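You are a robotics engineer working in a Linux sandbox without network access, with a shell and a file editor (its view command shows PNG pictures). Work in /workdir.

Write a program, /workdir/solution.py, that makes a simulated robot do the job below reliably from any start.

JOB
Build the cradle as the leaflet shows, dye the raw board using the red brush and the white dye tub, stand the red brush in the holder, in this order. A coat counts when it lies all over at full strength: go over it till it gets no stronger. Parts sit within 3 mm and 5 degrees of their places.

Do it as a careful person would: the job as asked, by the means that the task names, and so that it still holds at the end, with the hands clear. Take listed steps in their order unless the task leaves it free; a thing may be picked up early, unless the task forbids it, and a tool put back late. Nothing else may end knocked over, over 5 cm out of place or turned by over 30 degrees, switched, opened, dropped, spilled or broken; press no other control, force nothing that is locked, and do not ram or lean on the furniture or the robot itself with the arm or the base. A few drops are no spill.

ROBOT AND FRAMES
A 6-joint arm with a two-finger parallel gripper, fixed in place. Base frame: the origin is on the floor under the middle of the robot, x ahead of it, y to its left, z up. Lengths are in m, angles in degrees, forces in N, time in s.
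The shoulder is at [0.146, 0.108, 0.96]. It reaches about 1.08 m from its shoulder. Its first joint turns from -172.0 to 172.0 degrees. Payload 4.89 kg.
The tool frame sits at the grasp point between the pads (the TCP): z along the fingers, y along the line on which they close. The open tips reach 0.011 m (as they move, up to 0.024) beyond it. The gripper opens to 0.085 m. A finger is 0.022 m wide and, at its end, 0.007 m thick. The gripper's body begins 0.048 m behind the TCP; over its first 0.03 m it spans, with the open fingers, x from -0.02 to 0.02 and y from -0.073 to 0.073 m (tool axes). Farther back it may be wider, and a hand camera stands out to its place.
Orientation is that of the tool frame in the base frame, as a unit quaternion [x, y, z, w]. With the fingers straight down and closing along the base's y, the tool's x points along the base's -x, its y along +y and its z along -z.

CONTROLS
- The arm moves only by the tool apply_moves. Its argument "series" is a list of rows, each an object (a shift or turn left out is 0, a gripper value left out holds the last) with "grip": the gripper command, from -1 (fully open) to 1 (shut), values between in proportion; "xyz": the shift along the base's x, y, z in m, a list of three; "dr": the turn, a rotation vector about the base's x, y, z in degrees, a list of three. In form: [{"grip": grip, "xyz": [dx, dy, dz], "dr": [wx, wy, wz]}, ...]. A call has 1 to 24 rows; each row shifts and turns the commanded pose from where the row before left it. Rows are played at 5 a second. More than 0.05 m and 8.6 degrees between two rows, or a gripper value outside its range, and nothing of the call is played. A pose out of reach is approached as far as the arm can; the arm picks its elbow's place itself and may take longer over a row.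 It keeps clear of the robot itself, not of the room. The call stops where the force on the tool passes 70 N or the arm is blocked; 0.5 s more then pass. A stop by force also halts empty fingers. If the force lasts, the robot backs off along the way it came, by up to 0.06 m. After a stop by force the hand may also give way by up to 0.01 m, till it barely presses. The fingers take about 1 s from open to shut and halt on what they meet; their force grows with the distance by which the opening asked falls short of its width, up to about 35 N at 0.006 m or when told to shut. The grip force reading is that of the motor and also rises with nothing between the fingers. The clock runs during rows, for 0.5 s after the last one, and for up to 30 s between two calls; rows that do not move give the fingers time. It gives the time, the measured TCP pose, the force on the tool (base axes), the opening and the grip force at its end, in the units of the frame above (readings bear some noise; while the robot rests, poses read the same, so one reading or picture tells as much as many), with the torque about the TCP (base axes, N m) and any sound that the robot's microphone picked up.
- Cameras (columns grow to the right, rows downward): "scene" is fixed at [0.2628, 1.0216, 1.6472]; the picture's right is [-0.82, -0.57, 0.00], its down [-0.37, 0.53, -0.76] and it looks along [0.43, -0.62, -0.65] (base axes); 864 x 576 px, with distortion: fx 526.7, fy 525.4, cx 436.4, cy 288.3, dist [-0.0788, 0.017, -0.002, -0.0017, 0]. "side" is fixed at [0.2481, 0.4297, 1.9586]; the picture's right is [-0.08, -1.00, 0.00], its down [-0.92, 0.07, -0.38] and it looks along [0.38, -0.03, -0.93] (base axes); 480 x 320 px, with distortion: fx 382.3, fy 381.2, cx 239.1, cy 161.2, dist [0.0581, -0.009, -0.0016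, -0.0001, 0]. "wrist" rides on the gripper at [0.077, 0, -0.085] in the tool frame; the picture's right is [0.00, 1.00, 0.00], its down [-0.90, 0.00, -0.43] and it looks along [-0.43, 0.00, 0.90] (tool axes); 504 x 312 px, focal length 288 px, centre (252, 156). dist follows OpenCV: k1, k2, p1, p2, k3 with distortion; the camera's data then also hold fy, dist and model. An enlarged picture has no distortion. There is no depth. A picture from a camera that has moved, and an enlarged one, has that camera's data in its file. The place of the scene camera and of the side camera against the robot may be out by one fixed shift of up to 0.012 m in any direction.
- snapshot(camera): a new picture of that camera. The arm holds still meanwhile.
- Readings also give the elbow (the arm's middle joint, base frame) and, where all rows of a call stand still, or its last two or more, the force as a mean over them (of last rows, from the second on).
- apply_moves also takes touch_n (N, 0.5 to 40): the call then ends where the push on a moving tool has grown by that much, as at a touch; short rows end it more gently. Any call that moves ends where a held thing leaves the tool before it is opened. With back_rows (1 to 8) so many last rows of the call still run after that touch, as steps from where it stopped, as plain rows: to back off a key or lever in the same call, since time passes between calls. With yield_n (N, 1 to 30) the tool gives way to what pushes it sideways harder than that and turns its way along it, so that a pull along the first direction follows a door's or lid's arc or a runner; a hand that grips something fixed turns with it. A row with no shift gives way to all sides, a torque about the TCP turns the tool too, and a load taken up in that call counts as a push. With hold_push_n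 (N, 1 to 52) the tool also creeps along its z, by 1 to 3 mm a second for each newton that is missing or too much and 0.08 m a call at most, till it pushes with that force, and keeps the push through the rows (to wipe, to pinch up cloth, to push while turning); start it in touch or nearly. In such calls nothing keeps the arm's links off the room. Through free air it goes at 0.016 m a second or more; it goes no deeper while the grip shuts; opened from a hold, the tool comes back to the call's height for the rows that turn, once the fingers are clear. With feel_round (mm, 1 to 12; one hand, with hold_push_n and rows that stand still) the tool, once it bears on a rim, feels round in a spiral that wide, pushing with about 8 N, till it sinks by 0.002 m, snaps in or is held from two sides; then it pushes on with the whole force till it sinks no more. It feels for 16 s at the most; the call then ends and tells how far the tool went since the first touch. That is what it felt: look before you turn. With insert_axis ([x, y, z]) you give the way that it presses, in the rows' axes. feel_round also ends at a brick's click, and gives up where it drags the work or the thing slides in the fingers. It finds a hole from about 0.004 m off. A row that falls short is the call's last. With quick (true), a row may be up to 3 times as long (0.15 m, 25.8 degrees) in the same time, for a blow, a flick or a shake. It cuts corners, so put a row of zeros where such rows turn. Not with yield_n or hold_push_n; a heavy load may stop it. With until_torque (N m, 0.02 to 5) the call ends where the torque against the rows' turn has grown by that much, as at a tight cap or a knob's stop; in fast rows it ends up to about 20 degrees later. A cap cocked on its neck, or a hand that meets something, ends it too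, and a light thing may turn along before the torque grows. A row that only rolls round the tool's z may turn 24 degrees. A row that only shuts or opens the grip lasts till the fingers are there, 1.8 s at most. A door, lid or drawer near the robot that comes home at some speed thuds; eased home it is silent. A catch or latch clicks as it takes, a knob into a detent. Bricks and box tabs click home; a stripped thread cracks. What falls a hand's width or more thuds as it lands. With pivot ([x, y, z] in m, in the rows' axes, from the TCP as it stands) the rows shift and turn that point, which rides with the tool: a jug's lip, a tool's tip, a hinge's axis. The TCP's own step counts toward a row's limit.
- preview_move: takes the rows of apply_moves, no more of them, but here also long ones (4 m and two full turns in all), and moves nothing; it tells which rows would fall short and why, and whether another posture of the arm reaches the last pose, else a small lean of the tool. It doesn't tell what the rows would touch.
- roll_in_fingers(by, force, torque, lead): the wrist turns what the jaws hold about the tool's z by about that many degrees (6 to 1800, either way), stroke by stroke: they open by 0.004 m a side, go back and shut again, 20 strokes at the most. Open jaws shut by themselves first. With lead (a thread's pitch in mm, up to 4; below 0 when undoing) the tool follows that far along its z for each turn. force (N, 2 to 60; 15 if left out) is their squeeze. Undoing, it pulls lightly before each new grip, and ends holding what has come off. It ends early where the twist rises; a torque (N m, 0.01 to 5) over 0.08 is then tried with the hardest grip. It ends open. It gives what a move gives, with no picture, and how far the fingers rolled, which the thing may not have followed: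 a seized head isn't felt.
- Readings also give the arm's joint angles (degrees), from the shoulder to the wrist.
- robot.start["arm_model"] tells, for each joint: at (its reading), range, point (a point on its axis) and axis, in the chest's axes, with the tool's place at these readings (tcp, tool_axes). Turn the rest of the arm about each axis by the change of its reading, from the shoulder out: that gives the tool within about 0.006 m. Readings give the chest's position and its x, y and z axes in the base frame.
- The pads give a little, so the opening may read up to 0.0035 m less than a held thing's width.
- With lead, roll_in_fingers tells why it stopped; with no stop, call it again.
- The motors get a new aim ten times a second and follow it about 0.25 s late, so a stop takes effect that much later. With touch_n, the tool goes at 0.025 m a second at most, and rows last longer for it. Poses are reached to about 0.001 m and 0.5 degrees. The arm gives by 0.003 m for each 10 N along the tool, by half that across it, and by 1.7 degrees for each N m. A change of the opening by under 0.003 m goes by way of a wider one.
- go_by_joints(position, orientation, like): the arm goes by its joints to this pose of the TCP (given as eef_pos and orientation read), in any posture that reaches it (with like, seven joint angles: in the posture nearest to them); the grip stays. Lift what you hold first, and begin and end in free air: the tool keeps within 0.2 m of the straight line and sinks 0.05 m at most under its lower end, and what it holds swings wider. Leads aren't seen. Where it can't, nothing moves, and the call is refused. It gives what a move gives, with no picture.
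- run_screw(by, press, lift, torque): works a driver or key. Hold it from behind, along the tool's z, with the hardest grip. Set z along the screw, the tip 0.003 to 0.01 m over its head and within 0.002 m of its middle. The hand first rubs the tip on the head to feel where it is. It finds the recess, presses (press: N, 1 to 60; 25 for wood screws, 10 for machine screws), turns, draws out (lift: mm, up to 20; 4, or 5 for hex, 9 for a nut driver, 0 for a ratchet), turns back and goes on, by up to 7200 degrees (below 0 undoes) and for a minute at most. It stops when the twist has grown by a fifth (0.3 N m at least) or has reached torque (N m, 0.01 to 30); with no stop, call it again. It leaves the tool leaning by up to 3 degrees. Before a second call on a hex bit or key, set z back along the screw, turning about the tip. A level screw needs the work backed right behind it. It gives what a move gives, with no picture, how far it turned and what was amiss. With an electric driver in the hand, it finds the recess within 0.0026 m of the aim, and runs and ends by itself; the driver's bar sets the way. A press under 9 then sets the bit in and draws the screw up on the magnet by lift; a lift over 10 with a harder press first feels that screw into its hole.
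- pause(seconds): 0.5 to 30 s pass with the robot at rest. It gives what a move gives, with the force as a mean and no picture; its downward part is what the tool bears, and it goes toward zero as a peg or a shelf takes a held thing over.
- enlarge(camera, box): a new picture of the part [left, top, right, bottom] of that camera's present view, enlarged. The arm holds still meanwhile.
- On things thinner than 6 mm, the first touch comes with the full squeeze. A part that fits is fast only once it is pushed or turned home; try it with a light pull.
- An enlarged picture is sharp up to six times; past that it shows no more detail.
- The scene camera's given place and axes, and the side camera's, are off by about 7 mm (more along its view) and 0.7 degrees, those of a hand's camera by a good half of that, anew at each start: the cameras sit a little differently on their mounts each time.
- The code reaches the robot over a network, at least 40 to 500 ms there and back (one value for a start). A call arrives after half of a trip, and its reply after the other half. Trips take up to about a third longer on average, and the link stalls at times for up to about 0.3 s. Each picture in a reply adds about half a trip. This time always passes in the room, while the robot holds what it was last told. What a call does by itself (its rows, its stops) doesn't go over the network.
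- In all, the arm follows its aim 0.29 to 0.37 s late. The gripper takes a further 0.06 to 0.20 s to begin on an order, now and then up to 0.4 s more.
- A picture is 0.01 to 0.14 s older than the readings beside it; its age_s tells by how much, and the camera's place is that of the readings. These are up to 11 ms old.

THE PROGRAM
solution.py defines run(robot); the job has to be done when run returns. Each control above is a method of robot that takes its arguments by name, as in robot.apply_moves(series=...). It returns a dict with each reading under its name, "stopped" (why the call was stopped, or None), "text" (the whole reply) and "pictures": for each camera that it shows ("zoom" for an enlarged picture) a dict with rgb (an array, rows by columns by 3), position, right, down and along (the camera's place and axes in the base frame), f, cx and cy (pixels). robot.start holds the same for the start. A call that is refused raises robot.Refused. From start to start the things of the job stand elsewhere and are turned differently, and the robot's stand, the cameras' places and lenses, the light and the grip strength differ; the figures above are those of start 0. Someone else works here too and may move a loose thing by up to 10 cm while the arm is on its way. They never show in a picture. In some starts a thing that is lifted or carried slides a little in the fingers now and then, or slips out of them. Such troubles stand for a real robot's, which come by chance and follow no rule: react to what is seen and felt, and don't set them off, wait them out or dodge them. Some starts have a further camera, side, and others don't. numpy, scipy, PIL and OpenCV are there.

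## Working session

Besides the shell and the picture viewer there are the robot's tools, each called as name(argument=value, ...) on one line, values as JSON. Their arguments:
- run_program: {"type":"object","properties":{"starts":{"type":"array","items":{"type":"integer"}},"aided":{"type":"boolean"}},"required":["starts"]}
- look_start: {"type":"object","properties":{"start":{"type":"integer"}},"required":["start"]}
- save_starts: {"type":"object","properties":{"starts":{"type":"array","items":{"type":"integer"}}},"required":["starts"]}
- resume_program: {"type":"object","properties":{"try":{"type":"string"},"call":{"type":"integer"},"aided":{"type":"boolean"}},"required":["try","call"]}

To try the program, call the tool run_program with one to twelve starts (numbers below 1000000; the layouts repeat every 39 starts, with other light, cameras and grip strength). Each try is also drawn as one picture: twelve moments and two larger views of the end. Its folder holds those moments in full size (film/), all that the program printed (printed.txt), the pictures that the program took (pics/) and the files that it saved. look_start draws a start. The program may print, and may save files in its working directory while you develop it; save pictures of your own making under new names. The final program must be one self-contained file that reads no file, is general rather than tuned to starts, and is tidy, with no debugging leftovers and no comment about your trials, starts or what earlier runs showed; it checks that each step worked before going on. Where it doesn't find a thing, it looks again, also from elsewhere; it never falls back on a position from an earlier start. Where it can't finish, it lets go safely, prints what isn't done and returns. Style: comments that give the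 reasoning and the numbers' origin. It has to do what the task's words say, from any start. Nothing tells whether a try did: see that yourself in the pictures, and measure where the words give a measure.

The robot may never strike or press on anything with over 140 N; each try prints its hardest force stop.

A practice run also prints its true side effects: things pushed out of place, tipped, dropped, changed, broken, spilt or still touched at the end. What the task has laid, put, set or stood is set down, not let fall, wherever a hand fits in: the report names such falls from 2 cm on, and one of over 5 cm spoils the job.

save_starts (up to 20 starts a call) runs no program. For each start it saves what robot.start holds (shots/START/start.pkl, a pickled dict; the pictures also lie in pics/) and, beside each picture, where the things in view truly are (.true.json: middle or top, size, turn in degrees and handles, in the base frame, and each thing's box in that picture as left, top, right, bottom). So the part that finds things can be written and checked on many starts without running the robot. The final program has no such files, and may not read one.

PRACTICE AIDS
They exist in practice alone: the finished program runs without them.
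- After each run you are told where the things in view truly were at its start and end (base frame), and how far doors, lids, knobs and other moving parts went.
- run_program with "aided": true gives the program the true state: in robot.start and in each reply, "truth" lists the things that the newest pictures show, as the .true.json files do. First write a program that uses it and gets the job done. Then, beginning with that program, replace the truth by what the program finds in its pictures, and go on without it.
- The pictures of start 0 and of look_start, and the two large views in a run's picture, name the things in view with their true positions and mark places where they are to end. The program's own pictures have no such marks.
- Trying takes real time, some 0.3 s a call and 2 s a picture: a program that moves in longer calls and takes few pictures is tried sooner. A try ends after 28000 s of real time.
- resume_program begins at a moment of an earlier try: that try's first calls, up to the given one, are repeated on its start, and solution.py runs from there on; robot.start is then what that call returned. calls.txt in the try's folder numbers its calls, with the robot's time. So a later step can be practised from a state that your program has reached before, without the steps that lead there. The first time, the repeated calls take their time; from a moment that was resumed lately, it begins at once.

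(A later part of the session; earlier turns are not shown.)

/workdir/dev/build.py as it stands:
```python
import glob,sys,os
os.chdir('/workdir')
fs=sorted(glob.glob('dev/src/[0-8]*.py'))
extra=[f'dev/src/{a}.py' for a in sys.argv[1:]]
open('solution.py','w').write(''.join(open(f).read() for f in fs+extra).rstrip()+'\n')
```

```bash
cd /workdir && cat dev/src/40_plan.py dev/src/50_scout.py
```

```text
# ---------------------------------------------------------------- planning
HOVER = 0.05  # the open hand comes in this far above a grasp: over the tallest part (36 mm)
LIFT = 0.022  # parts are carried low, so that one that slips has little way to fall
PLAY = 0.010  # the fingers come down this much wider than what they take


def about_length(shape, angle):
    """A turn of a shape about its own long axis."""
    return shape.middle @ pose(turn=(angle, 0, 0)) @ inv(shape.middle)


def lowest(solid):
    return (solid[..., 2, 3] - abs(solid[..., 2, :3]).sum(-1)).min(-1)


def highest(solid):
    return (solid[..., 2, 3] + abs(solid[..., 2, :3]).sum(-1)).max(-1)


def squared(frame):
    """The pose, turned about its origin till its most upright axis is quite upright."""
    up = frame[2, :3]
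    axis = frame[:3, abs(up).argmax()] * np.sign(up[abs(up).argmax()])
    turn = Rotation.align_vectors([(0, 0, 1)], [axis])[0].as_rotvec(degrees=True)
    return pose(frame[:3, 3], turn) @ pose(-frame[:3, 3]) @ frame


def resting(shape, frame, level):
    """The pose, raised or lowered till the shape touches that level."""
    return raised(frame, level - lowest(frame @ shape.hull))


class Grasp:
    """The tool's pose in a part's frame, the width between the pads, and what speaks against it."""

    def __init__(self, frame=None, width=0, cost=np.inf, roll=0):
        self.frame, self.width, self.cost, self.roll = frame, width, cost, roll


class Planner:
    """Chooses grasps, viewpoints and routes that the arm reaches and that touch nothing."""

    def __init__(self, arm, eye):
        self.arm, self.eye = arm, eye
        self.things = []
        self.fixtures = boxes((0, 2000, -2000, 2000, 0, 1))
        self.origin, self.bench, self.front = np.eye(4), 0.0, 0.0

    def lay_out(self, plate):
        """Takes the plate's frame (y toward the robot) for the bench's.

        Behind the plate the bench is cluttered, so that part of it counts as one obstacle in two steps.
        Bench and plate lie 10 mm too low here, as the fingertips work 3 mm over them; see floor().
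        """
        self.origin, self.bench = plate, plate[2, 3]
        self.fixtures = plate @ boxes((-1500, 1000, -1000, 300, -100, -10), (-130, 130, -72, 72, -10, -2),
                                      (-1500, 1000, -1000, -95, 0, 40), (-1500, 1000, -1000, -210, 0, 150))

    def floor(self, tools):
        """The height of bench or plate under each of the tool poses."""
        local = apply(inv(self.origin), tools[:, :3, 3])
        return self.bench + PLATE.size[2] * (abs(local[:, :2]) < PLATE.size[:2] / 2 + 0.04).all(1)

    def obstacles(self, *without):
        return np.concatenate([self.fixtures] + [thing.hull for thing in self.things if thing not in without])

    def room(self, tools, moving, obstacles):
        """Clearance at each tool pose, of the boxes that ride with it and of the forearm's end."""
        tools = np.reshape(tools, (-1, 4, 4))
        joint = np.tile(boxes((-65, 65) * 3), (len(tools), 1, 1))
        joint[:, :3, 3] = self.arm.posture(tools)[1] + self.arm.shoulder
        placed = np.concatenate([tools[:, None] @ moving, joint[:, None]], axis=1)
        return gaps(placed.reshape(-1, 4, 4), obstacles).reshape(len(tools), -1).min(1)

    def route(self, end, moving, obstacles, step):
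        """Poses from here to `end`: the shortest of some detours that keeps clear."""
        start = self.arm.tool
        a, b = start[:3, 3], end[:3, 3]
        options = [[start, end]]
        for rise, back in itertools.product((0, 0.01, 0.02, 0.04, 0.07, 0.12, 0.2, 0.3), (0, 0.04, 0.1, 0.22)):
            z, x = max(a[2], b[2]) + rise, min(a[0], b[0]) - back
            for xa, xb in ((a[0] - back, b[0] - back), (x, x)):
                for turned in (start, end):
                    up, over, above = start.copy(), turned.copy(), end.copy()
                    up[:3, 3], above[:3, 3] = (xa, a[1], z), (xb, b[1], z)
                    over[:3, 3] = (up if turned is end else above)[:3, 3]
                    options += [[start, up, above, end], [start, up, over, above, end]]
        options.sort(key=lambda way: 0.02 * len(way) + 3 * way[1][2, 3] + sum(
            np.linalg.norm(q[:3, 3] - p[:3, 3]) for p, q in zip(way, way[1:])))
        at_ends = self.room([start, end], moving, obstacles)
        reach = min(0.008, self.arm.spare_reach([start, end]).min() - MM)
        best_slack, best = -0.010, None
        for way in options:
            fine = np.array([t for p, q in zip(way, way[1:]) for t in self.arm.line(p, q, 0.015)])
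            if self.arm.spare_reach(fine).min() < reach:
                continue
            # 16 mm cover the drift and a slide in the fingers; close to the ends less has to do.
            from_ends = np.linalg.norm(fine[:, None, :3, 3] - [a, b], axis=2)
            wanted = np.minimum((at_ends - MM + 0.1 * from_ends).min(1), 0.016)
            room = self.room(fine, moving, obstacles)
            if (room - wanted).min() > best_slack and room.min() > min(0.002, at_ends.min() - MM):
                best_slack, best = (room - wanted).min(), way
            if best_slack >= 0:
                break
        if best is None:
            raise Trouble("found no clear route")
        # A still row at each corner lets the arm catch up with its aim.
        return [t for p, q in zip(best, best[1:]) for t in self.arm.line(p, q, step) + [q]]

    def viewpoint(self, target, distance, yaw, moving, tilt=(0, 0)):
        """A tool pose whose camera looks at `target`.

        The view is straight down (or tilted as asked) where the arm can; else it leans toward the robot.
        """
        ray = self.eye.mount[:3, :3] @ unit(np.array([0, -0.05, 1]))  # a little clear of the fingers
        upright = pose(turn=(0, np.degrees(np.arctan2(-ray[0], ray[2])), 0)) @ DOWN
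        outward = unit((target - self.arm.shoulder) * (1, 1, 0))
        options = sorted(itertools.product(range(0, 51, 5), (0, -15, 15, -30, 30, -60, 60, -90, 90), (1, 1.25, 1.6)),
                         key=lambda o: o[0] + abs(o[1]) / 2 + 60 * (o[2] - 1))
        for lean, spin, farther in options:
            tool = (pose(target, lean * np.cross((0, 0, -1), outward)) @ pose(turn=(*tilt, 0))
                    @ flat((0, 0, 0), yaw + spin) @ upright @ pose(-self.eye.mount[:3, 3] - ray * distance * farther))
            if self.arm.spare_reach(tool)[0] > 0.02 and self.room(tool, moving, self.obstacles())[0] > 0.025:
                return tool
        raise Trouble("found no place to look from")

    @functools.cache
    def grasps(self, shape):
        """For each of a part's four long faces: the width across it, grasps from that side, their costs."""
        families = []
        for face in range(4):
            width, height = shape.size[1:] if face % 2 == 0 else shape.size[:0:-1]
            offsets = np.linspace(-1, 1, 9) * shape.size[0] / 4
            if shape is BAR:  # between the bearers, or else past the nails
                offsets = np.linspace(-0.008, 0.008, 5) if face % 2 == 0 else np.array([-0.06, 0.06])
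            if shape is BRUSH:  # on the thick of its handle
                offsets, width, height = np.linspace(0.025, 0.055, 4), min(width, 0.017), min(height, 0.017)
            tip = fingertip(width)
            toward = pose((0, 0, shape.size[2] / 2), (90 * face, 0, 0))
            frames, costs = [], []
            for side, lean in itertools.product((0, 180), range(-75, 76, 5)):
                sin, cos = np.sin(np.radians(lean)), np.cos(np.radians(lean))
                turn = flat((0, 0, 0), side) @ pose(turn=(0, lean, 0)) @ DOWN
                # Either the pads' middle lies on the part's axis, or, for a part that lies on something,
                # their lowest corner stays 3 or 8 mm over its far face.
                deepest = tip * cos + 0.011 * abs(sin) - height / 2
                for above, past, cost in ((0.005 * cos, 0.005, 0), (deepest + 0.003, 0.014, 0.5), (deepest + 0.008, 0.014, 2)):
                    for offset in offsets:
                        frames.append(toward @ pose((offset - past * turn[0, 2], 0, above)) @ turn)
                        costs.append(cost + (abs(offset - 0.045) / 0.03 + (abs(lean) < 65) * 0.3 + (width > 0.015)
                                             if shape is BRUSH else abs(offset) / 0.03 + (lean / 45) ** 2))
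            frames = np.array(frames)
            # A slide along the part shows only if the camera sees one of its cross edges.
            across = (abs(shape.edges[:, 1:] @ toward[:3, 1]).max(1) < 0.5) & (
                (shape.edges[:, 1:] @ toward[:3, 2]).max(1) > 0.5)
            seen = np.array([apply(camera, shape.edges[across, 0]) for camera in inv(frames @ self.eye.mount)])
            down, far = seen[..., 1] / seen[..., 2], seen[..., 2]
            in_view = ((down > -0.46) & (down < 0.3) & (far < (0.25 if shape is BRUSH else 0.16))).any(1)
            hand = hand_boxes(width + PLAY)
            clear = gaps((frames[:, None] @ hand).reshape(-1, 4, 4), shape.hull).reshape(len(frames), -1).min(1)
            keep = clear > (0.003 if shape is not BRUSH else -0.001)
            families.append((width, frames[keep], (np.array(costs) + 4 * ~in_view)[keep]))
        return families

    def strain(self, tools, opening, obstacles):
        """Cost of working at these poses: it grows as clearance or reach run short."""
        hand = hand_boxes(opening)
        reach = np.minimum(self.arm.spare_reach(tools), self.arm.spare_reach(raised(tools, HOVER)))
        cost = np.full(len(tools), np.inf)
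        usable = (lowest(tools[:, None] @ hand) > self.floor(tools) + 0.0015) & (reach > 0.003) & (tools[:, 2, 2] < -0.45)
        if usable.any():
            room = np.min([self.room(raised(tools[usable], up), hand, obstacles) for up in (0, HOVER)], axis=0)
            cost[usable] = np.where(room > MM, np.maximum(0.010 - room, 0) / 0.003, np.inf)
        return cost + np.maximum(0.02 - reach, 0) / 0.006

    def ways_to_take(self, part, frame, rolls=(0, -5, 5)):
        """The grasps that are possible with the part at that pose, cheapest first.

        Beside the leaflet the knuckles need room, so the hand may come down rolled a few degrees
        about the part's length; the part turns flush with the pads as they shut.
        """
        found = []
        for (width, frames, costs), roll in itertools.product(self.grasps(part.shape), rolls):
            tools = frame @ about_length(part.shape, roll) @ frames
            total = costs + abs(roll) / 3 + self.strain(tools, width + PLAY, self.obstacles(part))
            found += [Grasp(frames[i], width, total[i], roll) for i in np.nonzero(np.isfinite(total))[0]]
        return sorted(found, key=lambda grasp: grasp.cost)

    def best_for(self, part, grasps, goals):
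        """The cheapest of the grasps once holding the part at each of the goals is counted in."""
        best = Grasp()
        for width in {grasp.width for grasp in grasps}:
            group = [grasp for grasp in grasps if grasp.width == width]
            frames = np.array([grasp.frame for grasp in group])
            total = np.array([grasp.cost for grasp in group]) + np.mean(
                [self.strain(goal @ frames, width + PLAY, self.obstacles(part)) for goal in goals], axis=0)
            if total.min() < best.cost:
                chosen = group[np.argmin(total)]
                best = Grasp(chosen.frame, width, total.min(), chosen.roll)
        return best

    def spots(self, part, rests, toward):
        """Free places on the bench for a part, in any of those postures, the nearest on the way first."""
        shape, obstacles = part.shape, self.obstacles(part)[1:]
        grid = [(u, v, 0) for u in np.arange(-0.5, 0.45, 0.03) for v in np.arange(-0.03, self.front, 0.03)]
        places = apply(self.origin, grid)
        way = np.linalg.norm(places - part.place, axis=1) + 0.5 * np.linalg.norm(places - toward, axis=1)
        for place in places[np.argsort(way)]:
            for yaw, rest in itertools.product(range(0, 360, 45), rests):
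                spot = resting(shape, flat(place, yaw_of(self.origin) + yaw) @ rest @ inv(shape.middle), self.bench)
                corners = apply(inv(self.origin) @ spot @ shape.hull, CORNERS)
                if corners[..., 1].max() < self.front - 0.015 and gaps(spot @ shape.hull, obstacles).min() > 0.02:
                    yield spot

    def by_way_of(self, part, grasps, goals):
        """A grasp and a place to set the part down, from which a second grasp takes it to one of the goals.

        A part that lies on the wrong face has to stand on its end in between: the hand can turn it
        by a quarter about the line between the pads, but not about its length.
        """
        face = part.frame[2, :3] @ goals[0][2, :3] > 0.7
        rests = [np.eye(4)] if face else [pose(turn=(0, 90, 0)), pose(turn=(0, -90, 0))]
        best, best_spot, tried = Grasp(), None, 0
        for spot in itertools.islice(self.spots(part, rests, goals[0][:3, 3]), 400):
            first = self.best_for(part, grasps, [spot])
            if first.cost + 1 < best.cost:
                onward = self.ways_to_take(part, spot, rolls=(0,))
                first.cost += min(self.best_for(part, onward, [goal]).cost for goal in goals)
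                tried += 1
                if first.cost < best.cost:
                    best, best_spot = first, spot
            if best.cost < 3 + tried / 4:  # the longer the search, the less choosy
                break
        return best, best_spot


# ---------------------------------------------------------------- keeping track of the things
PARTS = (BEARER, BAR, BOARD)
BENCH_WHITE = (-190, 190), (-1, 0.08), (-0.45, 1)
HALF_TURN = flat((0, 0, 0), 180)
FOUND = 0.5  # the share of a thing's edges that a picture must bear out; a true fit has about 0.8
# Rows of survey poses (x, z and the y's), high over everything on the bench; the second is a second look.
SWEEPS = ((0.55, 1.25, (-0.2, 0.15, 0.5)), (0.66, 1.28, (0.65, 0.32, 0.0, -0.35)))


class Scout:
    """Moves the hand about and knows where the things are."""

    def __init__(self, robot):
        self.arm = Arm(robot)
        self.eye = Eye(robot, self.arm)
        self.plan = Planner(self.arm, self.eye)
        self.things = self.plan.things
        self.held = self.grasp = None  # the thing in the fingers, and the tool's pose in its frame

    def all_of(self, *shapes):
        return [thing for thing in self.things if thing.shape in shapes]

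    def others(self, thing):
        """The boxes of all other things whose places are known."""
        return self.plan.obstacles(thing, *(other for other in self.things if other.unsure))

    def moving(self):
        hand = hand_boxes(self.arm.opening)
        return np.concatenate([hand, inv(self.grasp) @ self.held.shape.hull]) if self.held else hand

    def travel(self, end):
        self.arm.follow(self.plan.route(end, self.moving(), self.plan.obstacles(self.held), 0.03 if self.held else ROW_SHIFT))

    def look(self):
        """Takes a picture, and notes any loose thing that is not where it should be in it."""
        view = self.eye.look()
        if self.held:
            self.held.frame = self.arm.tool @ inv(self.grasp)
        for thing in self.all_of(TUB, BRUSH, *PARTS):
            core = apply(thing.frame, thing.shape.core)
            like = self.eye.tinted(thing.shape.tint, [view], core[~blocked(view.camera[:3, 3], core, self.others(thing))])
            like = like[np.isfinite(like)]
            if thing is not self.held and len(like) > 0.5 * len(core) and like.mean() < 0.25:
                thing.unsure = True
        return view

    def look_at(self, target, distance, yaw, tilt=(0, 0)):
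        self.travel(self.plan.viewpoint(np.asarray(target), distance, yaw, self.moving(), tilt))
        return self.look()

    def look_round(self, target, distance):
        """Three views from different sides, which together give heights and tilts."""
        return [self.look_at(target, distance, yaw, tilt) for yaw, tilt in ((-45, (28, 0)), (0, (0, -15)), (45, (-28, 0)))]

    def sweep(self, x, z, places):
        views = []
        for y in places:
            end = pose((x, y, z), (0, -15, 0)) @ DOWN
            self.travel(end) if self.things else self.arm.follow(self.arm.line(self.arm.tool, end) + [end])
            views.append(self.look())
        return views

    def search(self, shape, views, region, rests, give, covers):
        """Looks for a shape in a region (a box), in any yaw and in postures near those given.

        Gives the best pose, or None. Where `give` allows no change of height, the shape stands on the bench.
        """
        eye, found = self.eye, []
        for rest in rests:
            anchor = apply(rest, shape.core.mean(0))
            seeds = apply(region, eye.random.uniform(-1, 1, (60000, 3)))
            if not give[2]:
                seeds[:, 2] = self.plan.bench + anchor[2]
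            seeds = seeds[eye.tinted(shape.tint, views, seeds) > 0.4]
            seeds = seeds[~inside(seeds, swollen(covers, 0.002))]
            if not len(seeds):
                continue
            count = 10000
            lean = eye.random.standard_t(2, (count, 3)).clip(-8, 8) * give[3:] * (1.5, 1.5, 0)
            frames = (flat(seeds[eye.random.integers(len(seeds), size=count)], eye.random.uniform(0, 360, count))
                      @ pose(turn=lean) @ pose(-anchor) @ rest)
            for frame in eye.climb(shape, views, frames, give)[:4]:
                for reach in (6, 3):
                    frame, borne = eye.fit(shape, frame, views, give, covers, reach)
                frame, extra = self.orient(shape, frame, views, covers)
                match = eye.match(shape, views, frame)
                if borne > FOUND and match > 0.25 and gaps(frame @ shape.solid, covers).min() > -0.006:
                    found.append((borne + match + extra, frame))
        return max(found, key=lambda item: item[0])[1] if found else None

    def orient(self, shape, frame, views, covers):
        """Turns a nail bar so that its row of four nails is where the model has it; says how plainly they show."""
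        if shape is not BAR:
            return frame, 0
        shown = [self.eye.nails_shown(frame @ turn, views, covers) for turn in (np.eye(4), HALF_TURN)]
        return frame @ HALF_TURN if shown[1] > shown[0] else frame, 2 * max(shown)

    def strip(self, height=0):
        """The part of the bench that is worked on, from its front edge to the plate's back, as a box."""
        return self.plan.origin @ boxes((-750, 650, -90, 250, 0, 1 + height / MM))[0]

    def discover(self, shape, views, region, rest, give):
        """Finds one more thing of that shape, with a second sweep from elsewhere if need be."""
        for again in (False, True):
            if again:
                views += self.sweep(*SWEEPS[1])
            frame = self.search(shape, views, region, [rest], give, self.others(None))
            if frame is not None and (shape is not TUB or self.is_white(frame, views)):
                self.things.append(Thing(shape, frame))
                return self.things[-1]
        raise Trouble(f"did not find the {shape.name}")

    def is_white(self, tub, views):
        """Whether a vessel's rim is about as light as the bench, unlike that of the dark pot."""
        rim = apply(tub, circle(0.042, 0.056, 24))
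        lightness = np.concatenate([sample(view.colour, view.project(rim))[:, 2] for view in views])
        return np.nanmedian(lightness) - self.eye.white[2] > -0.7

    def survey(self):
        """Finds everything, and on the way the camera's true place on the hand."""
        views = self.sweep(*SWEEPS[0])
        self.eye.balance(views)
        plate = self.discover(PLATE, views, boxes((400, 1100, -500, 900, 720, 900))[0], np.eye(4), FLOATING)
        if plate.frame[0, 1] > 0:
            plate.frame = plate.frame @ HALF_TURN
        self.plan.lay_out(plate.frame)
        # What stands tall has to be known before the hand comes lower.
        self.discover(LEAFLET, views, self.strip(), PROPPED, SLIDING)
        holder = self.discover(HOLDER, views, self.strip(), np.eye(4), SLIDING)
        brush = Thing(BRUSH, holder.frame @ IN_HOLDER)
        self.things.append(brush)
        # Seen from opposite sides and at a slant, the plate shows every error in the camera's given place.
        close = [self.look_at(plate.place, 0.32, yaw, tilt) for yaw, tilt in (
            (90, (25, 0)), (90, (0, 0)), (0, (0, -20)), (-90, (0, 0)), (-90, (-25, 0)))]
        before = self.plan.bench
        for reach in (10, 3):
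            plate.frame, borne = self.eye.fit(PLATE, plate.frame, views + close, FLOATING, self.others(plate), reach, calibrate=True)
        if borne < FOUND:
            raise Trouble("could not calibrate the camera on the plate")
        self.plan.lay_out(plate.frame)
        for thing in self.all_of(LEAFLET, HOLDER):
            thing.frame = raised(thing.frame, self.plan.bench - before)
            thing.frame = self.eye.fit(thing.shape, thing.frame, views + close, SLIDING, self.others(thing), 6)[0]
        brush.frame, brush.unsure = holder.frame @ IN_HOLDER, False
        for shape in (TUB, BOARD, BEARER, BEARER, BAR, BAR):
            self.discover(shape, views, self.strip(), np.eye(4), SLIDING)
        depths = np.arange(0.1, 0.4, 0.005)
        lines = apply(plate.frame, [(u, v, 0) for v in depths for u in np.arange(-0.5, 0.5, 0.01)])
        white = np.nan_to_num(self.eye.tinted(BENCH_WHITE, views, lines)).reshape(len(depths), -1).mean(1)
        self.plan.front = depths[white > 0.6 * white.max()].max()

    def locate(self, thing, views, give=SLIDING):
        """Refines a thing's pose; where the views do not show it there, it has to be searched for."""
        frame, borne = self.eye.fit(thing.shape, thing.frame, views, give, self.others(thing), 6)
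        if borne < FOUND or self.eye.match(thing.shape, views, frame) < 0.15:
            thing.unsure = True
            raise Trouble(f"the {thing.shape.name} is not where it was")
        thing.frame, thing.unsure = frame, False

    def find_again(self, thing):
        """Searches for a thing that was moved or has fallen: first around its last place, then everywhere."""
        shape = thing.shape
        rests, give = [np.eye(4)], SLIDING
        if shape is not TUB:
            rests, give = [about_length(shape, 90 * k) for k in range(4 if shape in (BEARER, BAR) else 1)], TUMBLING
        if shape is BRUSH:
            rests += [about_length(shape, 90), ON_TIP]
        centre = np.append(thing.place[:2], self.plan.bench + 0.03)
        for sweep in (None, *SWEEPS, None):
            if sweep:
                views, region = self.sweep(*sweep), self.strip(0.15)
            else:
                views, region = self.look_round(centre, 0.32), pose(centre) @ boxes((-200, 200, -200, 200, -30, 130))[0]
            frame = self.search(shape, views, region, rests, give, self.others(thing))
            if frame is None:
                continue
            thing.frame = frame
            if sweep or np.linalg.norm(frame[:2, 3] - centre[:2]) > 0.1:  # too far out to be measured well
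                views = self.look_round(apply(frame, shape.middle[:3, 3]), 0.28)
                frame = self.search(shape, views, swollen(frame @ shape.hull, 0.03)[0], rests, give, self.others(thing))
                if frame is None:
                    continue
            thing.frame, thing.unsure = frame, False
            level = resting(shape, squared(frame), self.plan.bench)
            if abs(apply(level @ shape.hull, CORNERS) - apply(frame @ shape.hull, CORNERS)).max() < 0.003:
                thing.frame = self.eye.fit(shape, level, views, SLIDING, self.others(thing), 2)[0]
            return
        raise Trouble(f"did not find the {shape.name} again")
```

```bash
cd /workdir && cat dev/src/60_hand.py dev/src/70_job.py dev/src/80_run.py
```

```text
# ---------------------------------------------------------------- taking and setting down
GIVE_ACROSS, GIVE_ALONG = 0.00015, 0.0003  # m per N: how the arm gives, by its data sheet
# How a held thing may have moved, about the TCP: across, between the pads, down; and the turns about these.
IN_FINGERS = np.array([0.001, 0.0015, 0.003, 0.4, 1.5, 0.4])


class Handler(Scout):
    """Takes things up, carries them and sets them down."""

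    def headroom(self, part, frame):
        """How high a part must be over that pose to be free of whatever it sits in or on."""
        for height in (LIFT, 0.035, 0.05, 0.07, 0.1):
            if gaps(raised(frame, height) @ part.shape.hull, self.plan.obstacles(part)).min() > 0.006:
                break
        return height

    def spread(self, part, tool, width):
        """Opens the fingers as wide as there is room for at that pose."""
        for opening in (width + 4 * PLAY, width + 2 * PLAY, width + PLAY):
            if self.plan.room([tool, raised(tool, HOVER)], hand_boxes(min(opening, WIDE_OPEN)), self.plan.obstacles(part)).min() > 0.008:
                break
        self.arm.grip(opening)

    @staticmethod
    def hover(part, tool):
        """The pose over a grasp at which the fingertips are clear of the part."""
        return raised(tool, max(HOVER, highest(part.hull) - tool[2, 3] + 0.036))

    def take(self, part, grasp):
        """Looks closely at the part, grips it and lifts it."""
        arm, shape, planned = self.arm, part.shape, part.frame
        held_as = about_length(shape, grasp.roll) @ grasp.frame
        self.spread(part, planned @ held_as, grasp.width)
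        views = [self.look_at(apply(planned, shape.middle[:3, 3]), 0.27, yaw_of(planned @ held_as @ DOWN))]
        self.locate(part, views)
        self.travel(self.hover(part, part.frame @ held_as))
        views.append(self.look())
        self.locate(part, views[1:])  # someone may have moved it while the arm was on its way
        self.locate(part, views)
        part.frame = self.orient(shape, part.frame, views, self.others(part))[0]
        if abs(apply(part.frame @ shape.hull, CORNERS) - apply(planned @ shape.hull, CORNERS)).max() > 0.006:
            raise Trouble(f"the {shape.name} lies otherwise than was planned for")
        tool = part.frame @ held_as
        part.unsure = True  # until it is in the fingers
        arm.settle(self.hover(part, tool), 0.0015)
        if arm.creep(tool, 0.017, touch=6):
            raise Trouble(f"the fingers met something on the way down to the {shape.name}")
        arm.settle(tool, MM)
        gripped = arm.tool
        arm.grip(0)
        if abs(arm.opening - grasp.width) > 0.005:
            raise Trouble(f"the fingers missed the {shape.name}")
        # The pads square and centre the part; along it and in height it stays as the tool found it.
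        off = apply(inv(tool), gripped[:3, 3]) * (1, 0, 1)
        self.held, self.grasp = part, grasp.frame @ pose(off)
        arm.holding, part.unsure = arm.opening, False
        if arm.creep(raised(gripped, self.headroom(part, part.frame)), 0.015, touch=20):
            raise Trouble(f"the {shape.name} caught on something as it was lifted")
        self.measure_hold()

    def measure_hold(self):
        """Takes a picture and corrects how the held thing sits in the fingers."""
        part, views, tool = self.held, [self.look()], self.arm.tool
        pivot, covers = flat(tool[:3, 3], yaw_of(tool @ flat((0, 0, 0), 90)) - 90), self.others(part)
        frame, borne = self.eye.fit(part.shape, part.frame, views, IN_FINGERS, covers, 10, pivot)
        if borne < FOUND:  # it slid farther than the edges lead
            give = IN_FINGERS * (3, 0.3, 2, 0, 5, 0)
            starts = self.eye.nudged(part.shape, part.frame, self.eye.random.normal(size=(3000, 6)) * give, pivot)
            fits = [self.eye.fit(part.shape, start, views, 2 * IN_FINGERS, covers, 10, pivot)
                    for start in self.eye.climb(part.shape, views, starts, give / 2, pivot)[:4]]
            frame, borne = max([(frame, borne)] + fits, key=lambda fit: fit[1])
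        if borne < 0.7 * FOUND:
            raise Trouble(f"could not make out how the {part.shape.name} sits in the fingers")
        part.frame, self.grasp = frame, inv(frame) @ tool
        return views[0]

    def press_home(self, goal, force):
        """Lowers the held thing in short steps till it bears; returns how high over the goal it came to rest."""
        arm, tool = self.arm, goal @ self.grasp
        free = arm.force
        for _ in range(40):
            push, left = arm.force - free, arm.tool[2, 3] - tool[2, 3]
            if push[2] > (3 if left < 0.002 else force) or left < -0.004:
                break
            # Where a dowel or a notch pushes it aside, that is the way in: go along with it.
            guided = abs(push[:2]) > 1.5
            tool[:2, 3] = np.where(guided, arm.tool[:2, 3] + push[:2] * GIVE_ACROSS, tool[:2, 3])
            arm.straight(raised(tool, left - np.clip(left / 2, 0.0015, 0.003 if push[2] < 2 else 0.002)))
        return arm.tool[2, 3] - tool[2, 3]

    def put(self, goal):
        """Carries the held thing to the goal, sets it down and lets go."""
        arm, part = self.arm, self.held
        height = self.headroom(part, goal)
        self.travel(raised(goal @ self.grasp, height))
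        # If it does not go in at once, it is tried a little to each side, as far as the measuring may be out.
        for aside in ((0, 0), (0, 0), (1, 0), (-1, 0), (0, 1), (0, -1), (1.5, 1.5), (-1.5, -1.5), (1.5, -1.5), (-1.5, 1.5)):
            self.measure_hold()
            aim = pose((*np.multiply(aside, MM), 0)) @ goal
            if not np.isfinite(self.plan.strain((aim @ self.grasp)[None], arm.opening, self.plan.obstacles(part))[0]):
                raise Trouble(f"the {part.shape.name} has slid too far in the fingers")
            arm.settle(raised(aim @ self.grasp, height - 0.004))
            if self.press_home(aim, 12) < 0.0028:
                return self.let_go()
            arm.creep(raised(arm.tool, goal[2, 3] + height - (arm.tool @ inv(self.grasp))[2, 3]), 0.015, touch=20)
        raise Trouble(f"the {part.shape.name} would not go into its place")

    def let_go(self):
        arm, part, tool = self.arm, self.held, self.arm.tool
        part.frame, self.held = tool @ inv(self.grasp), None
        self.spread(part, tool, arm.opening)
        if arm.creep(self.hover(part, tool), 0.025, touch=6):
            part.unsure = True
            raise Trouble(f"the fingers caught on the {part.shape.name}")

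    def set_aside(self):
        """Sets the held part down on the nearest free place, on whichever face the present hold allows."""
        part = self.held
        part.frame = self.arm.tool @ inv(self.grasp)
        rest = pose(turn=turn_of(squared(part.frame)))
        for spot in self.plan.spots(part, [rest], part.place):
            if self.plan.strain((spot @ self.grasp)[None], self.arm.opening + PLAY, self.plan.obstacles(part))[0] < 3:
                self.travel(raised(spot @ self.grasp, LIFT))
                self.press_home(raised(spot, -0.01), 3)
                part.unsure = True
                return self.let_go()
        raise Trouble(f"found no place to set the {part.shape.name} down")

    def bring(self, parts, goals):
        """Moves one of the parts to one of the goals or, where no one grasp does that, a stage toward it."""
        ways = {part: self.plan.ways_to_take(part, part.frame) for part in parts}
        grasp, part, goal = min(((self.plan.best_for(part, ways[part], [goal]), part, goal)
                                 for part in parts for goal in goals), key=lambda option: option[0].cost)
        if grasp.cost > 7:
            for other in parts:
                staged, spot = self.plan.by_way_of(other, ways[other], goals)
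                if staged.cost + 1 < grasp.cost:
                    grasp, part, goal = staged, other, spot
        if grasp.frame is None:
            part.unsure = True
            raise Trouble(f"found no way to take the {part.shape.name}")
        self.take(part, grasp)
        self.put(goal)
        part.frame = resting(part.shape, squared(part.frame), lowest(goal @ part.shape.hull))
        self.locate(part, [self.look_at(apply(goal, part.shape.middle[:3, 3]), 0.27, yaw_of(self.arm.tool @ DOWN))],
                    SLIDING if part.shape is not BRUSH else 0.4 * TUMBLING)


# ---------------------------------------------------------------- the job
# The cradle as the leaflet shows it, in the plate's frame (x along it, y toward the robot): the bearers on
# the dowels, the bars in their notches with both rows of four nails toward -x, the board on the nails.
SEATS = ((BEARER, flat((0, -0.042, 0.009), 0)), (BEARER, flat((0, 0.042, 0.009), 0)),
         (BAR, flat((0.095, 0, 0.020), -90)), (BAR, flat((-0.095, 0, 0.020), -90)),
         (BOARD, flat((0, 0, 0.056), 0)))
LANES = (-0.014, 0.014)  # the brush is 26 mm wide and the board 56 mm
STROKE_END = 0.103  # the 10 mm thick tip stays on the board, whose ends are at 112 mm
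BRUSH_PUSH = 3  # N: enough to lay dye on, too little to drag or tip the board on its nails
RAW_DEPTH = 0.30  # log(R / B) of the raw board against white; a full coat adds about 0.5


class Job(Handler):
    def __init__(self, robot):
        super().__init__(robot)
        self.coated = False
        self.depth = None  # the coat at the latest look

    def goals(self, shape, seat):
        goal = self.plan.origin @ seat
        return [goal] if shape is BAR else [goal, goal @ HALF_TURN]

    def occupant(self, shape, seat):
        """The part that is in that seat, with some margin against the 3 mm and 5 degrees allowed."""
        for part, goal in itertools.product(self.all_of(shape), self.goals(shape, seat)):
            off = inv(goal) @ part.frame
            if np.linalg.norm(off[:2, 3]) < 0.0024 and abs(off[2, 3]) < 0.003 and np.linalg.norm(turn_of(off)) < 2.5:
                return part
        return None

    def open_seat(self):
        return next((seat for seat in SEATS if not self.occupant(*seat)), None)

    def brush_stands(self):
        """Whether the brush's tip is on the floor of the holder's slot, with the handle up."""
        brush = inv(self.all_of(HOLDER)[0].frame) @ self.all_of(BRUSH)[0].frame
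        return not self.held and brush[2, 0] > 0.97 and (abs(apply(brush, TIP)) < (0.012, 0.008, 0.012)).all()

    def build(self, shape, seat):
        """Fills a seat, after clearing away any part that lies in the way from above."""
        settled = [self.occupant(*other) for other in itertools.takewhile(lambda other: other[1] is not seat, SEATS)]
        settled += [self.occupant(*other) for other in SEATS if other[0] is shape]
        loose = [part for part in self.all_of(*PARTS) if part not in settled]
        goals = self.goals(shape, seat)
        shaft = np.concatenate([raised(goals[0], up) @ shape.hull for up in (0, 0.02, 0.04)])
        in_the_way = sorted((part for part in loose if gaps(part.hull, shaft).min() < 0.003), key=lambda part: -highest(part.hull))
        if in_the_way and in_the_way[0].shape is not shape:
            part = in_the_way[0]
            grasps = self.plan.ways_to_take(part, part.frame)
            if not grasps:
                raise Trouble(f"found no way to take the {part.shape.name} out of the way")
            self.take(part, grasps[0])
            return self.set_aside()
        self.bring(in_the_way[:1] or [part for part in loose if part.shape is shape], goals)

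    def stand_brush(self):
        holder, brush = self.all_of(HOLDER)[0], self.all_of(BRUSH)[0]
        goals = [holder.frame @ turn @ IN_HOLDER for turn in (np.eye(4), HALF_TURN)]
        if not self.held:
            return self.bring([brush], goals)
        self.put(min(goals, key=lambda goal: np.linalg.norm(turn_of(inv(goal) @ brush.frame))))
        self.locate(brush, self.look_round(apply(brush.frame, (0, 0, 0)), 0.25), 0.4 * TUMBLING)

    def upright_at(self, point):
        """The brush's pose with its tip at that point and its breadth across the board."""
        brush, yaw = self.all_of(BRUSH)[0], yaw_of(self.plan.origin)
        options = [flat(point, yaw + turn) @ ON_TIP for turn in (0, 180)]
        return max(options, key=lambda frame: frame[:3, 1] @ brush.frame[:3, 1])

    def take_brush(self):
        brush, tub, holder = (self.all_of(shape)[0] for shape in (BRUSH, TUB, HOLDER))
        board = self.occupant(*SEATS[-1])
        views = self.look_round(holder.place + (0, 0, 0.08), 0.25)
        self.locate(holder, views)
        self.locate(brush, views, 0.4 * TUMBLING)
        points = [*apply(board.frame, [(x, y, 0.016) for x in (-STROKE_END, STROKE_END) for y in LANES]), tub.place + (0, 0, 0.014)]
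        ways = [grasp for grasp in self.plan.ways_to_take(brush, brush.frame, rolls=(0,)) if grasp.width < 0.015]
        grasp = self.plan.best_for(brush, ways, [self.upright_at(point) for point in points])
        if grasp.frame is None:
            raise Trouble("found no grasp of the brush that reaches tub and board")
        self.take(brush, grasp)

    def dip(self):
        """Dips the bristles, and lets them drain over the dye so that they do not drip on the way."""
        arm, tub = self.arm, self.all_of(TUB)[0]

        def tool(height):
            return self.upright_at(tub.place + (0, 0, height)) @ self.grasp

        self.locate(tub, [self.look_at(tub.place + (0, -0.07, 0.056), 0.3, 0)])
        self.travel(tool(0.08))
        self.locate(tub, [self.measure_hold()])
        arm.settle(tool(0.08), 0.003)
        touched = arm.creep(tool(0.014), 0.035, touch=3)  # the dye stands 38 mm high, the bristles are 38 mm long
        arm.play([{}] * 5)
        arm.straight(tool(0.05), 0.01)
        arm.play([{}] * 24)
        arm.straight(tool(0.085), 0.01)
        if touched:
            tub.unsure = True
            raise Trouble("the brush met something in the tub")

    def paint(self, board, lane):
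        """Four strokes along one half of the board, beginning and ending in its middle."""
        arm = self.arm

        def tool(x, height):
            return self.upright_at(apply(board.frame, (x, lane, BOARD.size[2] + height))) @ self.grasp

        self.travel(tool(0, 0.02))
        self.measure_hold()
        arm.settle(tool(0, 0.004), MM)
        free = arm.force[2]
        for _ in range(12):
            if arm.force[2] - free > 1.5:
                break
            arm.straight(tool(0, arm.tool[2, 3] - tool(0, 0)[2, 3] - MM))
        else:
            raise Trouble("the brush did not reach the board")
        # Each stroke goes in three parts, so that the drift is made good before the board's end.
        for x in np.array([0.7, 1, 0, -0.7, -1, 0, 0.7, 1, 0, -0.7, -1, 0]) * STROKE_END:
            aim = tool(x, 0)
            aim[2, 3] = arm.tool[2, 3]
            arm.straight(aim, 0.012, hold_push_n=BRUSH_PUSH, insert_axis=[0, 0, -1])
        arm.straight(raised(arm.tool, 0.02), 0.01)

    def measure_coat(self, board):
        """How much deeper than raw wood the board's colour is, in 8 x 2 patches; seen past the brush."""
        view = self.look_at(apply(board.frame, (0, 0, 0.016)) - 0.14 * self.plan.origin[:3, 0], 0.32, 0)
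        self.locate(board, [view])
        patches = [[(x + dx, np.sign(lane) * y, 0.016) for dx in (-0.007, 0, 0.007) for y in (0.014, 0.017, 0.02)]
                   for lane in LANES for x in np.arange(-3.5, 4) * 0.028]
        colour = sample(view.colour, view.project(apply(board.frame, np.array(patches).reshape(-1, 3)))) - self.eye.white
        return (colour[:, 0] + colour[:, 1]).reshape(len(patches), -1).mean(1) - RAW_DEPTH

    def dye(self):
        """One more round over the whole board; the coat is done when a round has made it no stronger."""
        if not self.held:
            self.take_brush()
        board = self.occupant(*SEATS[-1])
        for lane in LANES:
            self.dip()
            self.paint(board, lane)
        before, self.depth = self.depth, self.measure_coat(board)
        self.coated = before is not None and (self.depth - before).max() < 0.04 and self.depth.min() > 0.35

    def recover(self):
        """Gets back to an empty hand in free air after a step went wrong."""
        arm, part = self.arm, self.held
        if part and not arm.holding:  # it fell, shortly before the arm stopped
            part.frame, part.unsure, self.held = arm.tool @ inv(self.grasp), True, None
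            back = arm.last[:3, 3] - arm.tool[:3, 3]
            part.frame = pose(back * min(0.5, 0.07 / (np.linalg.norm(back) + MM))) @ part.frame
        if not self.held:
            if arm.opening < 0.075:
                arm.grip(arm.opening + PLAY if arm.opening > 0.005 else 0.02)
            arm.straight(raised(arm.tool, 0.08), touch_n=15)
            return arm.grip(WIDE_OPEN)
        arm.straight(raised(arm.tool, 0.02), touch_n=15)
        self.stand_brush() if part.shape is BRUSH else self.set_aside()

    def step(self):
        """Does the next thing that the state of the work calls for; returns whether all is done."""
        unsure = [thing for thing in self.things if thing.unsure]
        seat = self.open_seat()
        if self.held and (unsure or seat or self.coated):
            self.stand_brush()
        elif unsure:
            self.find_again(unsure[0])
        elif not self.held and not self.brush_stands():
            self.stand_brush()
        elif seat:
            self.coated = False  # a last round follows any work on the cradle, which keeps the order of the steps
            self.build(*seat)
        elif not self.coated:
            self.dye()
        else:
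            return self.inspect()
        return False

    def inspect(self):
        views = [self.look_at(self.plan.origin[:3, 3] + (0, 0, 0.05), 0.28, yaw) for yaw in (0, -60)]
        for part in self.all_of(*PARTS):
            self.locate(part, views)
        return not self.open_seat() and not any(thing.unsure for thing in self.things)

    def work(self):
        """Works till the job is done; returns what is left undone."""
        self.survey()
        setbacks = 0
        for _ in range(80):
            try:
                if self.step():
                    return []
            except Trouble as trouble:
                print(f"Setback: {trouble}")
                setbacks += 1
                for _ in range(3):
                    try:
                        self.recover()
                        break
                    except Trouble as second:
                        print(f"Setback: {second}")
                if setbacks > 30:
                    break
        return [text for text, undone in (("the cradle is not complete", self.open_seat()),
                                          ("the board is not fully dyed", not self.coated),
                                          ("the brush is not in the holder", not self.brush_stands())) if undone]

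    def withdraw(self):
        """Lets go of whatever is still held, resting on what is under it, and takes the hand up and away."""
        if self.held:
            self.arm.straight(raised(self.arm.tool, -0.25), touch_n=3)
            self.let_go()
        x, z, _ = SWEEPS[0]
        self.travel(pose((x, 0.1, z), (0, -15, 0)) @ DOWN)


def run(robot):
    job = Job(robot)
    try:
        undone = job.work()
    except (Trouble, robot.Refused) as trouble:
        undone = [f"stopped early: {trouble}"]
    try:
        job.withdraw()
    except (Trouble, robot.Refused) as trouble:
        undone.append(f"the hand may not be clear: {trouble}")
    print("Not done: " + "; ".join(undone) if undone else "Done: cradle built, board dyed, brush in its holder.")
```

```bash
cd /workdir && cat dev/src/90_dev.py dev/ts.py dev/pr.sh dev/lg.py; ls runs
```

```text
import pickle as _pk, time as _time, traceback as _tb
LOG=[]; J=[None]; STOP_AFTER=None
def _truth_of(t,T,off):
    c=apply(t.frame,(0,0,{BEARER:.012,BAR:.018,BOARD:.0083,BRUSH:.006,TUB:.028}.get(t.shape,0)))
    c2=[x for x in T if 'centre' in x and x['name'] in {BEARER:['notched bearer'],BAR:['short nail bar'],BOARD:['raw board'],BRUSH:['red brush'],TUB:['white dye tub']}.get(t.shape,[])]
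    if not c2: return ''
    x=min(c2,key=lambda x:np.linalg.norm(c-x['centre'])); yaw=wrap(yaw_of(t.frame)-x['yaw']-(90 if t.shape is BAR else 0))
    if t.shape is not BAR: yaw=wrap(2*yaw)/2
    tilt=np.degrees(np.arccos(np.clip(t.frame[2,0 if t.shape is BRUSH else 2],-1,1)))
    return f"err {((c-x['centre'])*1000).round(1)}"+('' if t.shape in(TUB,BRUSH) else f" yaw {yaw:.1f}")+(f" tilt {tilt:.0f}/{x['tilt']}" if x['tilt'] or tilt>1.5 else '')
def _err(t): return f"{t.shape.name} {_truth_of(t,LOG[-1]['truth'] or [],0)}"
_look=Eye.look
def _dev_look(self):
    import sys
    r=self.robot.snapshot(camera='wrist'); p=dict(r['pictures']['wrist']); v=View(self,p,self.arm.opening); rgb=p.pop('rgb'); p['png']=cv2.imencode('.png',rgb[:,:,::-1])[1]; j=J[0]
    f=sys._getframe(2)
    while f.f_code.co_name in('look_at','look_round','<listcomp>','wrapped','look'): f=f.f_back
    LOG.append(dict(tag=f.f_code.co_name,cam='wrist',pic=p,reading={k:x for k,x in self.arm.reading.items() if k not in('pictures','text','truth')},truth=r.get('truth'),things=[(t.shape.name,t.frame.copy(),t.unsure) for t in j.things],
        held=None if not j.held else (j.held.shape.name,j.grasp.copy()),correction=self.correction.copy(),white=self.white.copy(),mount=self.given_mount,origin=j.plan.origin))
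    v.index=len(LOG)-1
    return v
Eye.look=_dev_look
def _wrap(cls,name,before=None,after=None):
    f=getattr(cls,name)
    def wrapped(self,*a,**k):
        b=before(self,*a,**k) if before else None; r=f(self,*a,**k)
        if after: after(self,r,b,*a,**k)
        return r
    setattr(cls,name,wrapped)
_Q=[0]
_wrap(Eye,'fit',after=lambda s,r,b,*a,**k:_Q.__setitem__(0,r[1]))
_wrap(Scout,'survey',after=lambda s,r,b:print('survey',s.plan.origin[:3,3].round(4),round(yaw_of(s.plan.origin),2),'cam',(s.eye.correction[:3,3]*1000).round(1),turn_of(s.eye.correction).round(2),'front',round(s.plan.front,3),
   *[f"\n   {t.shape.name} {(apply(inv(s.plan.origin),t.place)*1000).round(1)} {yaw_of(t.frame):.1f} {_truth_of(t,[x for e in LOG[:3] for x in e['truth'] or []],0)}" for t in s.things[1:]]))
_wrap(Scout,'locate',after=lambda s,r,b,t,v,*a:print(f"   locate #{v[-1].index} q{_Q[0]:.2f}",_err(t)))
_wrap(Scout,'find_again',before=lambda s,t:print('find_again',t.shape.name,t.place.round(3),'#',len(LOG)),after=lambda s,r,b,t:print(f'   found q{_Q[0]:.2f}',t.place.round(3),_err(t)))
_wrap(Handler,'take',before=lambda s,p,g:print(f"take {p.shape.name} t={s.arm.reading['clock']} cost {g.cost:.1f} roll {g.roll} w {g.width:.3f} at {(g.frame[:3,3]*1000).round()} z {(p.frame@g.frame)[:3,2].round(2)}"))
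_wrap(Handler,'measure_hold',before=lambda s:s.grasp.copy(),after=lambda s,r,b:print(f"   hold #{r.index} q{_Q[0]:.2f} moved {((b@inv(s.grasp))[:3,3]*1000).round(1)} {turn_of(b@inv(s.grasp)).round(1)}",_err(s.held)))
_wrap(Handler,'press_home',after=lambda s,r,b,g,f:print(f"   pressed left {r*1000:.1f} off {((s.arm.tool@inv(s.grasp)-g)[:2,3]*1000).round(1)} F {s.arm.force}"))
_wrap(Job,'measure_coat',after=lambda s,r,b,bd:print('   coat',(r*100).round().astype(int).tolist()))
_wrap(Job,'paint',before=lambda s,b,l:_F.clear(),after=lambda s,r,b,*a:print('   paint F',_F[-16:]))
_F=[]
_wrap(Arm,'play',after=lambda s,r,b,*a,**k:_F.append(round(float(s.force[2]),1)))
_run=run; _init=Job.__init__
def _dev_init(self,robot): J[0]=self; _init(self,robot)
Job.__init__=_dev_init
def run(robot):
    t=_time.process_time()
    try: _run(robot)
    except Exception: print(_tb.format_exc())
    _pk.dump(LOG,open('log.pkl','wb'))
    print('cpu',round(_time.process_time()-t),'clock',J[0].arm.reading['clock'],'pictures',len(LOG)); print(' '*1700)
# offline replay of the survey on logged pictures
import sys,pickle,time; sys.path[:0]=['.','dev']
import solution as S, lg, numpy as np
class R:
    def __init__(s,run):
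        s.start=pickle.load(open(f'shots/{int(run.split("start")[1])}/start.pkl','rb')); s.L=lg.load(run); s.i=0
    def snapshot(s,camera):
        e=s.L[s.i]; s.i+=1; p=dict(e['pic']); p.pop('png'); p['rgb']=lg.img(e)[:,:,::-1].copy(); return {'pictures':{'wrist':p},'truth':e['truth']}
S.Arm.follow=lambda *a,**k:False; S.Scout.travel=lambda *a:None
for run in sys.argv[1:]:
    S.LOG.clear(); t=time.time(); j=S.Job(R(run)); print(run)
    try: j.survey()
    except S.Trouble as e: print('TROUBLE',e)
    print(round(time.time()-t,1),'s',len(S.LOG))
for f in "$@"; do echo "== $f"; sed -e "s/'name': '[a-z -]*', //; s/'size': \[[^]]*\], //; s/'centre': //; s/'foot_top_z'//; s/'//g; s/  */ /g" $f/printed.txt | cut -c1-${W:-150}; done
import pickle,cv2,numpy as np,sys
def load(run): return pickle.load(open(f'runs/{run}/log.pkl','rb'))
def img(e): return cv2.imdecode(e['pic']['png'],1)
def sheet(items,cols=3,w=504):
    ims=[]
    for lab,im in items:
        im=cv2.resize(im,(w,int(w*0.62)),interpolation=cv2.INTER_AREA if im.shape[1]>w else cv2.INTER_CUBIC); cv2.putText(im,lab,(4,15),0,0.5,(0,255,255),1); ims.append(im)
    while len(ims)%cols: ims.append(ims[0]*0)
    cv2.imwrite('dev/s.png',np.vstack([np.hstack(ims[i:i+cols]) for i in range(0,len(ims),cols)]))
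if __name__=='__main__':
    L=load(sys.argv[1])
    if len(sys.argv)==2: print(' '.join(f"{i}:{e['tag']}({e['reading']['gripper_width']*1000:.0f})" for i,e in enumerate(L)))
    else:
        idx=[int(a) for a in sys.argv[4:]]; sheet([(f"{i} {L[i]['tag']}",img(L[i])) for i in idx],int(sys.argv[2]),int(sys.argv[3]))
002_start0
004_start0
005_start0
006_start0
007_start0
008_start0
009_start0
010_start0
011_start0
012_start0
013_start4
014_start11
014_start23
014_start4
014_start6
015_start11
016_start11
017_start0
```

```bash
cd /workdir && python3 dev/build.py 90_dev && python3 dev/ts.py 014_start4 014_start23; python3 dev/lg.py 014_start23 | cut -c1-400; python3 dev/lg.py 014_start23 3 504 0 1 2; cp dev/s.png dev/s23.png; python3 dev/lg.py 014_start4 3 504 0 1 2; python3 -c "
import cv2,numpy as np
cv2.imwrite('dev/s.png',np.vstack([cv2.imread('dev/s.png'),cv2.imread('dev/s23.png')]))"
```

```text
014_start4
survey [0.9057 0.1899 0.7996] 89.95 cam [ 0.1  0.9 -5.7] [ 0.28 -0.03  0.54] front 0.205 
   leaflet [361.5  37.1   0. ] -89.8  
   holder [-305.2  -23.1    0. ] -179.5  
   red brush [-311.2  -23.2   86.5] -89.5 err [ 0.5 -0.4  0.1] 
   white dye tub [-421.9    3.7    0. ] -68.3 err [-0.5  3.  -0.4] 
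   board [ 31.5 124.7   0. ] -79.7 err [ 1.   0.5 -0.1] yaw 0.3 
   bearer [356.4 144.    0. ] -93.3 err [ 1.   0.4 -0.4] yaw -0.3 
   bearer [300.9  77.9   0. ] -89.8 err [ 1.1 -0.2 -0.4] yaw 0.2 
   nail bar [-231.9  125.2    0. ] 35.9 err [ 0.3  0.1 -0.4] yaw -0.1 
   nail bar [-671.1  250.5    0. ] -90.5 err [-1.255e+02 -4.389e+02 -4.000e-01] yaw -126.5
21.8 s 8
014_start23
survey [0.9046 0.2888 0.7989] 89.98 cam [-2.  -2.6  6.1] [ 0.04 -0.01  0.26] front 0.205 
   leaflet [361.3  39.5   0. ] -89.5  
   holder [-305.2  -23.5    0. ] -179.7  
   red brush [-311.2  -23.5   86.5] -89.7 err [-0.1 -1.4 -0.6] 
   white dye tub [-210.1   33.5    0. ] 129.0 err [-0.  -1.3 -1.1] 
   board [ -7.6 145.5   0. ] 105.6 err [ 0.1 -0.7 -0.8] yaw -0.4 
   bearer [251.3 146.6   0. ] 87.8 err [-1.  -0.8 -1.1] yaw -0.2 
   bearer [280.2  84.3   0. ] -96.5 err [-0.6 -0.9 -1.1] yaw -0.5 
   nail bar [-297.   151.5    0. ] 110.0 err [-0.1 -1.1 -1.1] yaw 0.0 
   nail bar [ 29.1 251.9   0. ] 89.8 err [-100.4  325.    -1.1] yaw -20.2
37.9 s 12
0:survey(85) 1:survey(85) 2:survey(85) 3:calib(85) 4:calib(85) 5:calib(85) 6:calib(85) 7:calib(85) 8:holder(85) 9:before(85) 10:hover(34) 11:gripped(24) 12:lifted(24) 13:over(24) 14:left(34) 15:placed(85) 16:before(85) 17:hover(34) 18:gripped(24) 19:lifted(24) 20:over(24) 21:left(34) 22:placed(86) 23:before(86) 24:hover(40) 25:gripped(30) 26:lifted(30) 27:over(30) 28:left(40) 29:placed(86) 30:befo
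```

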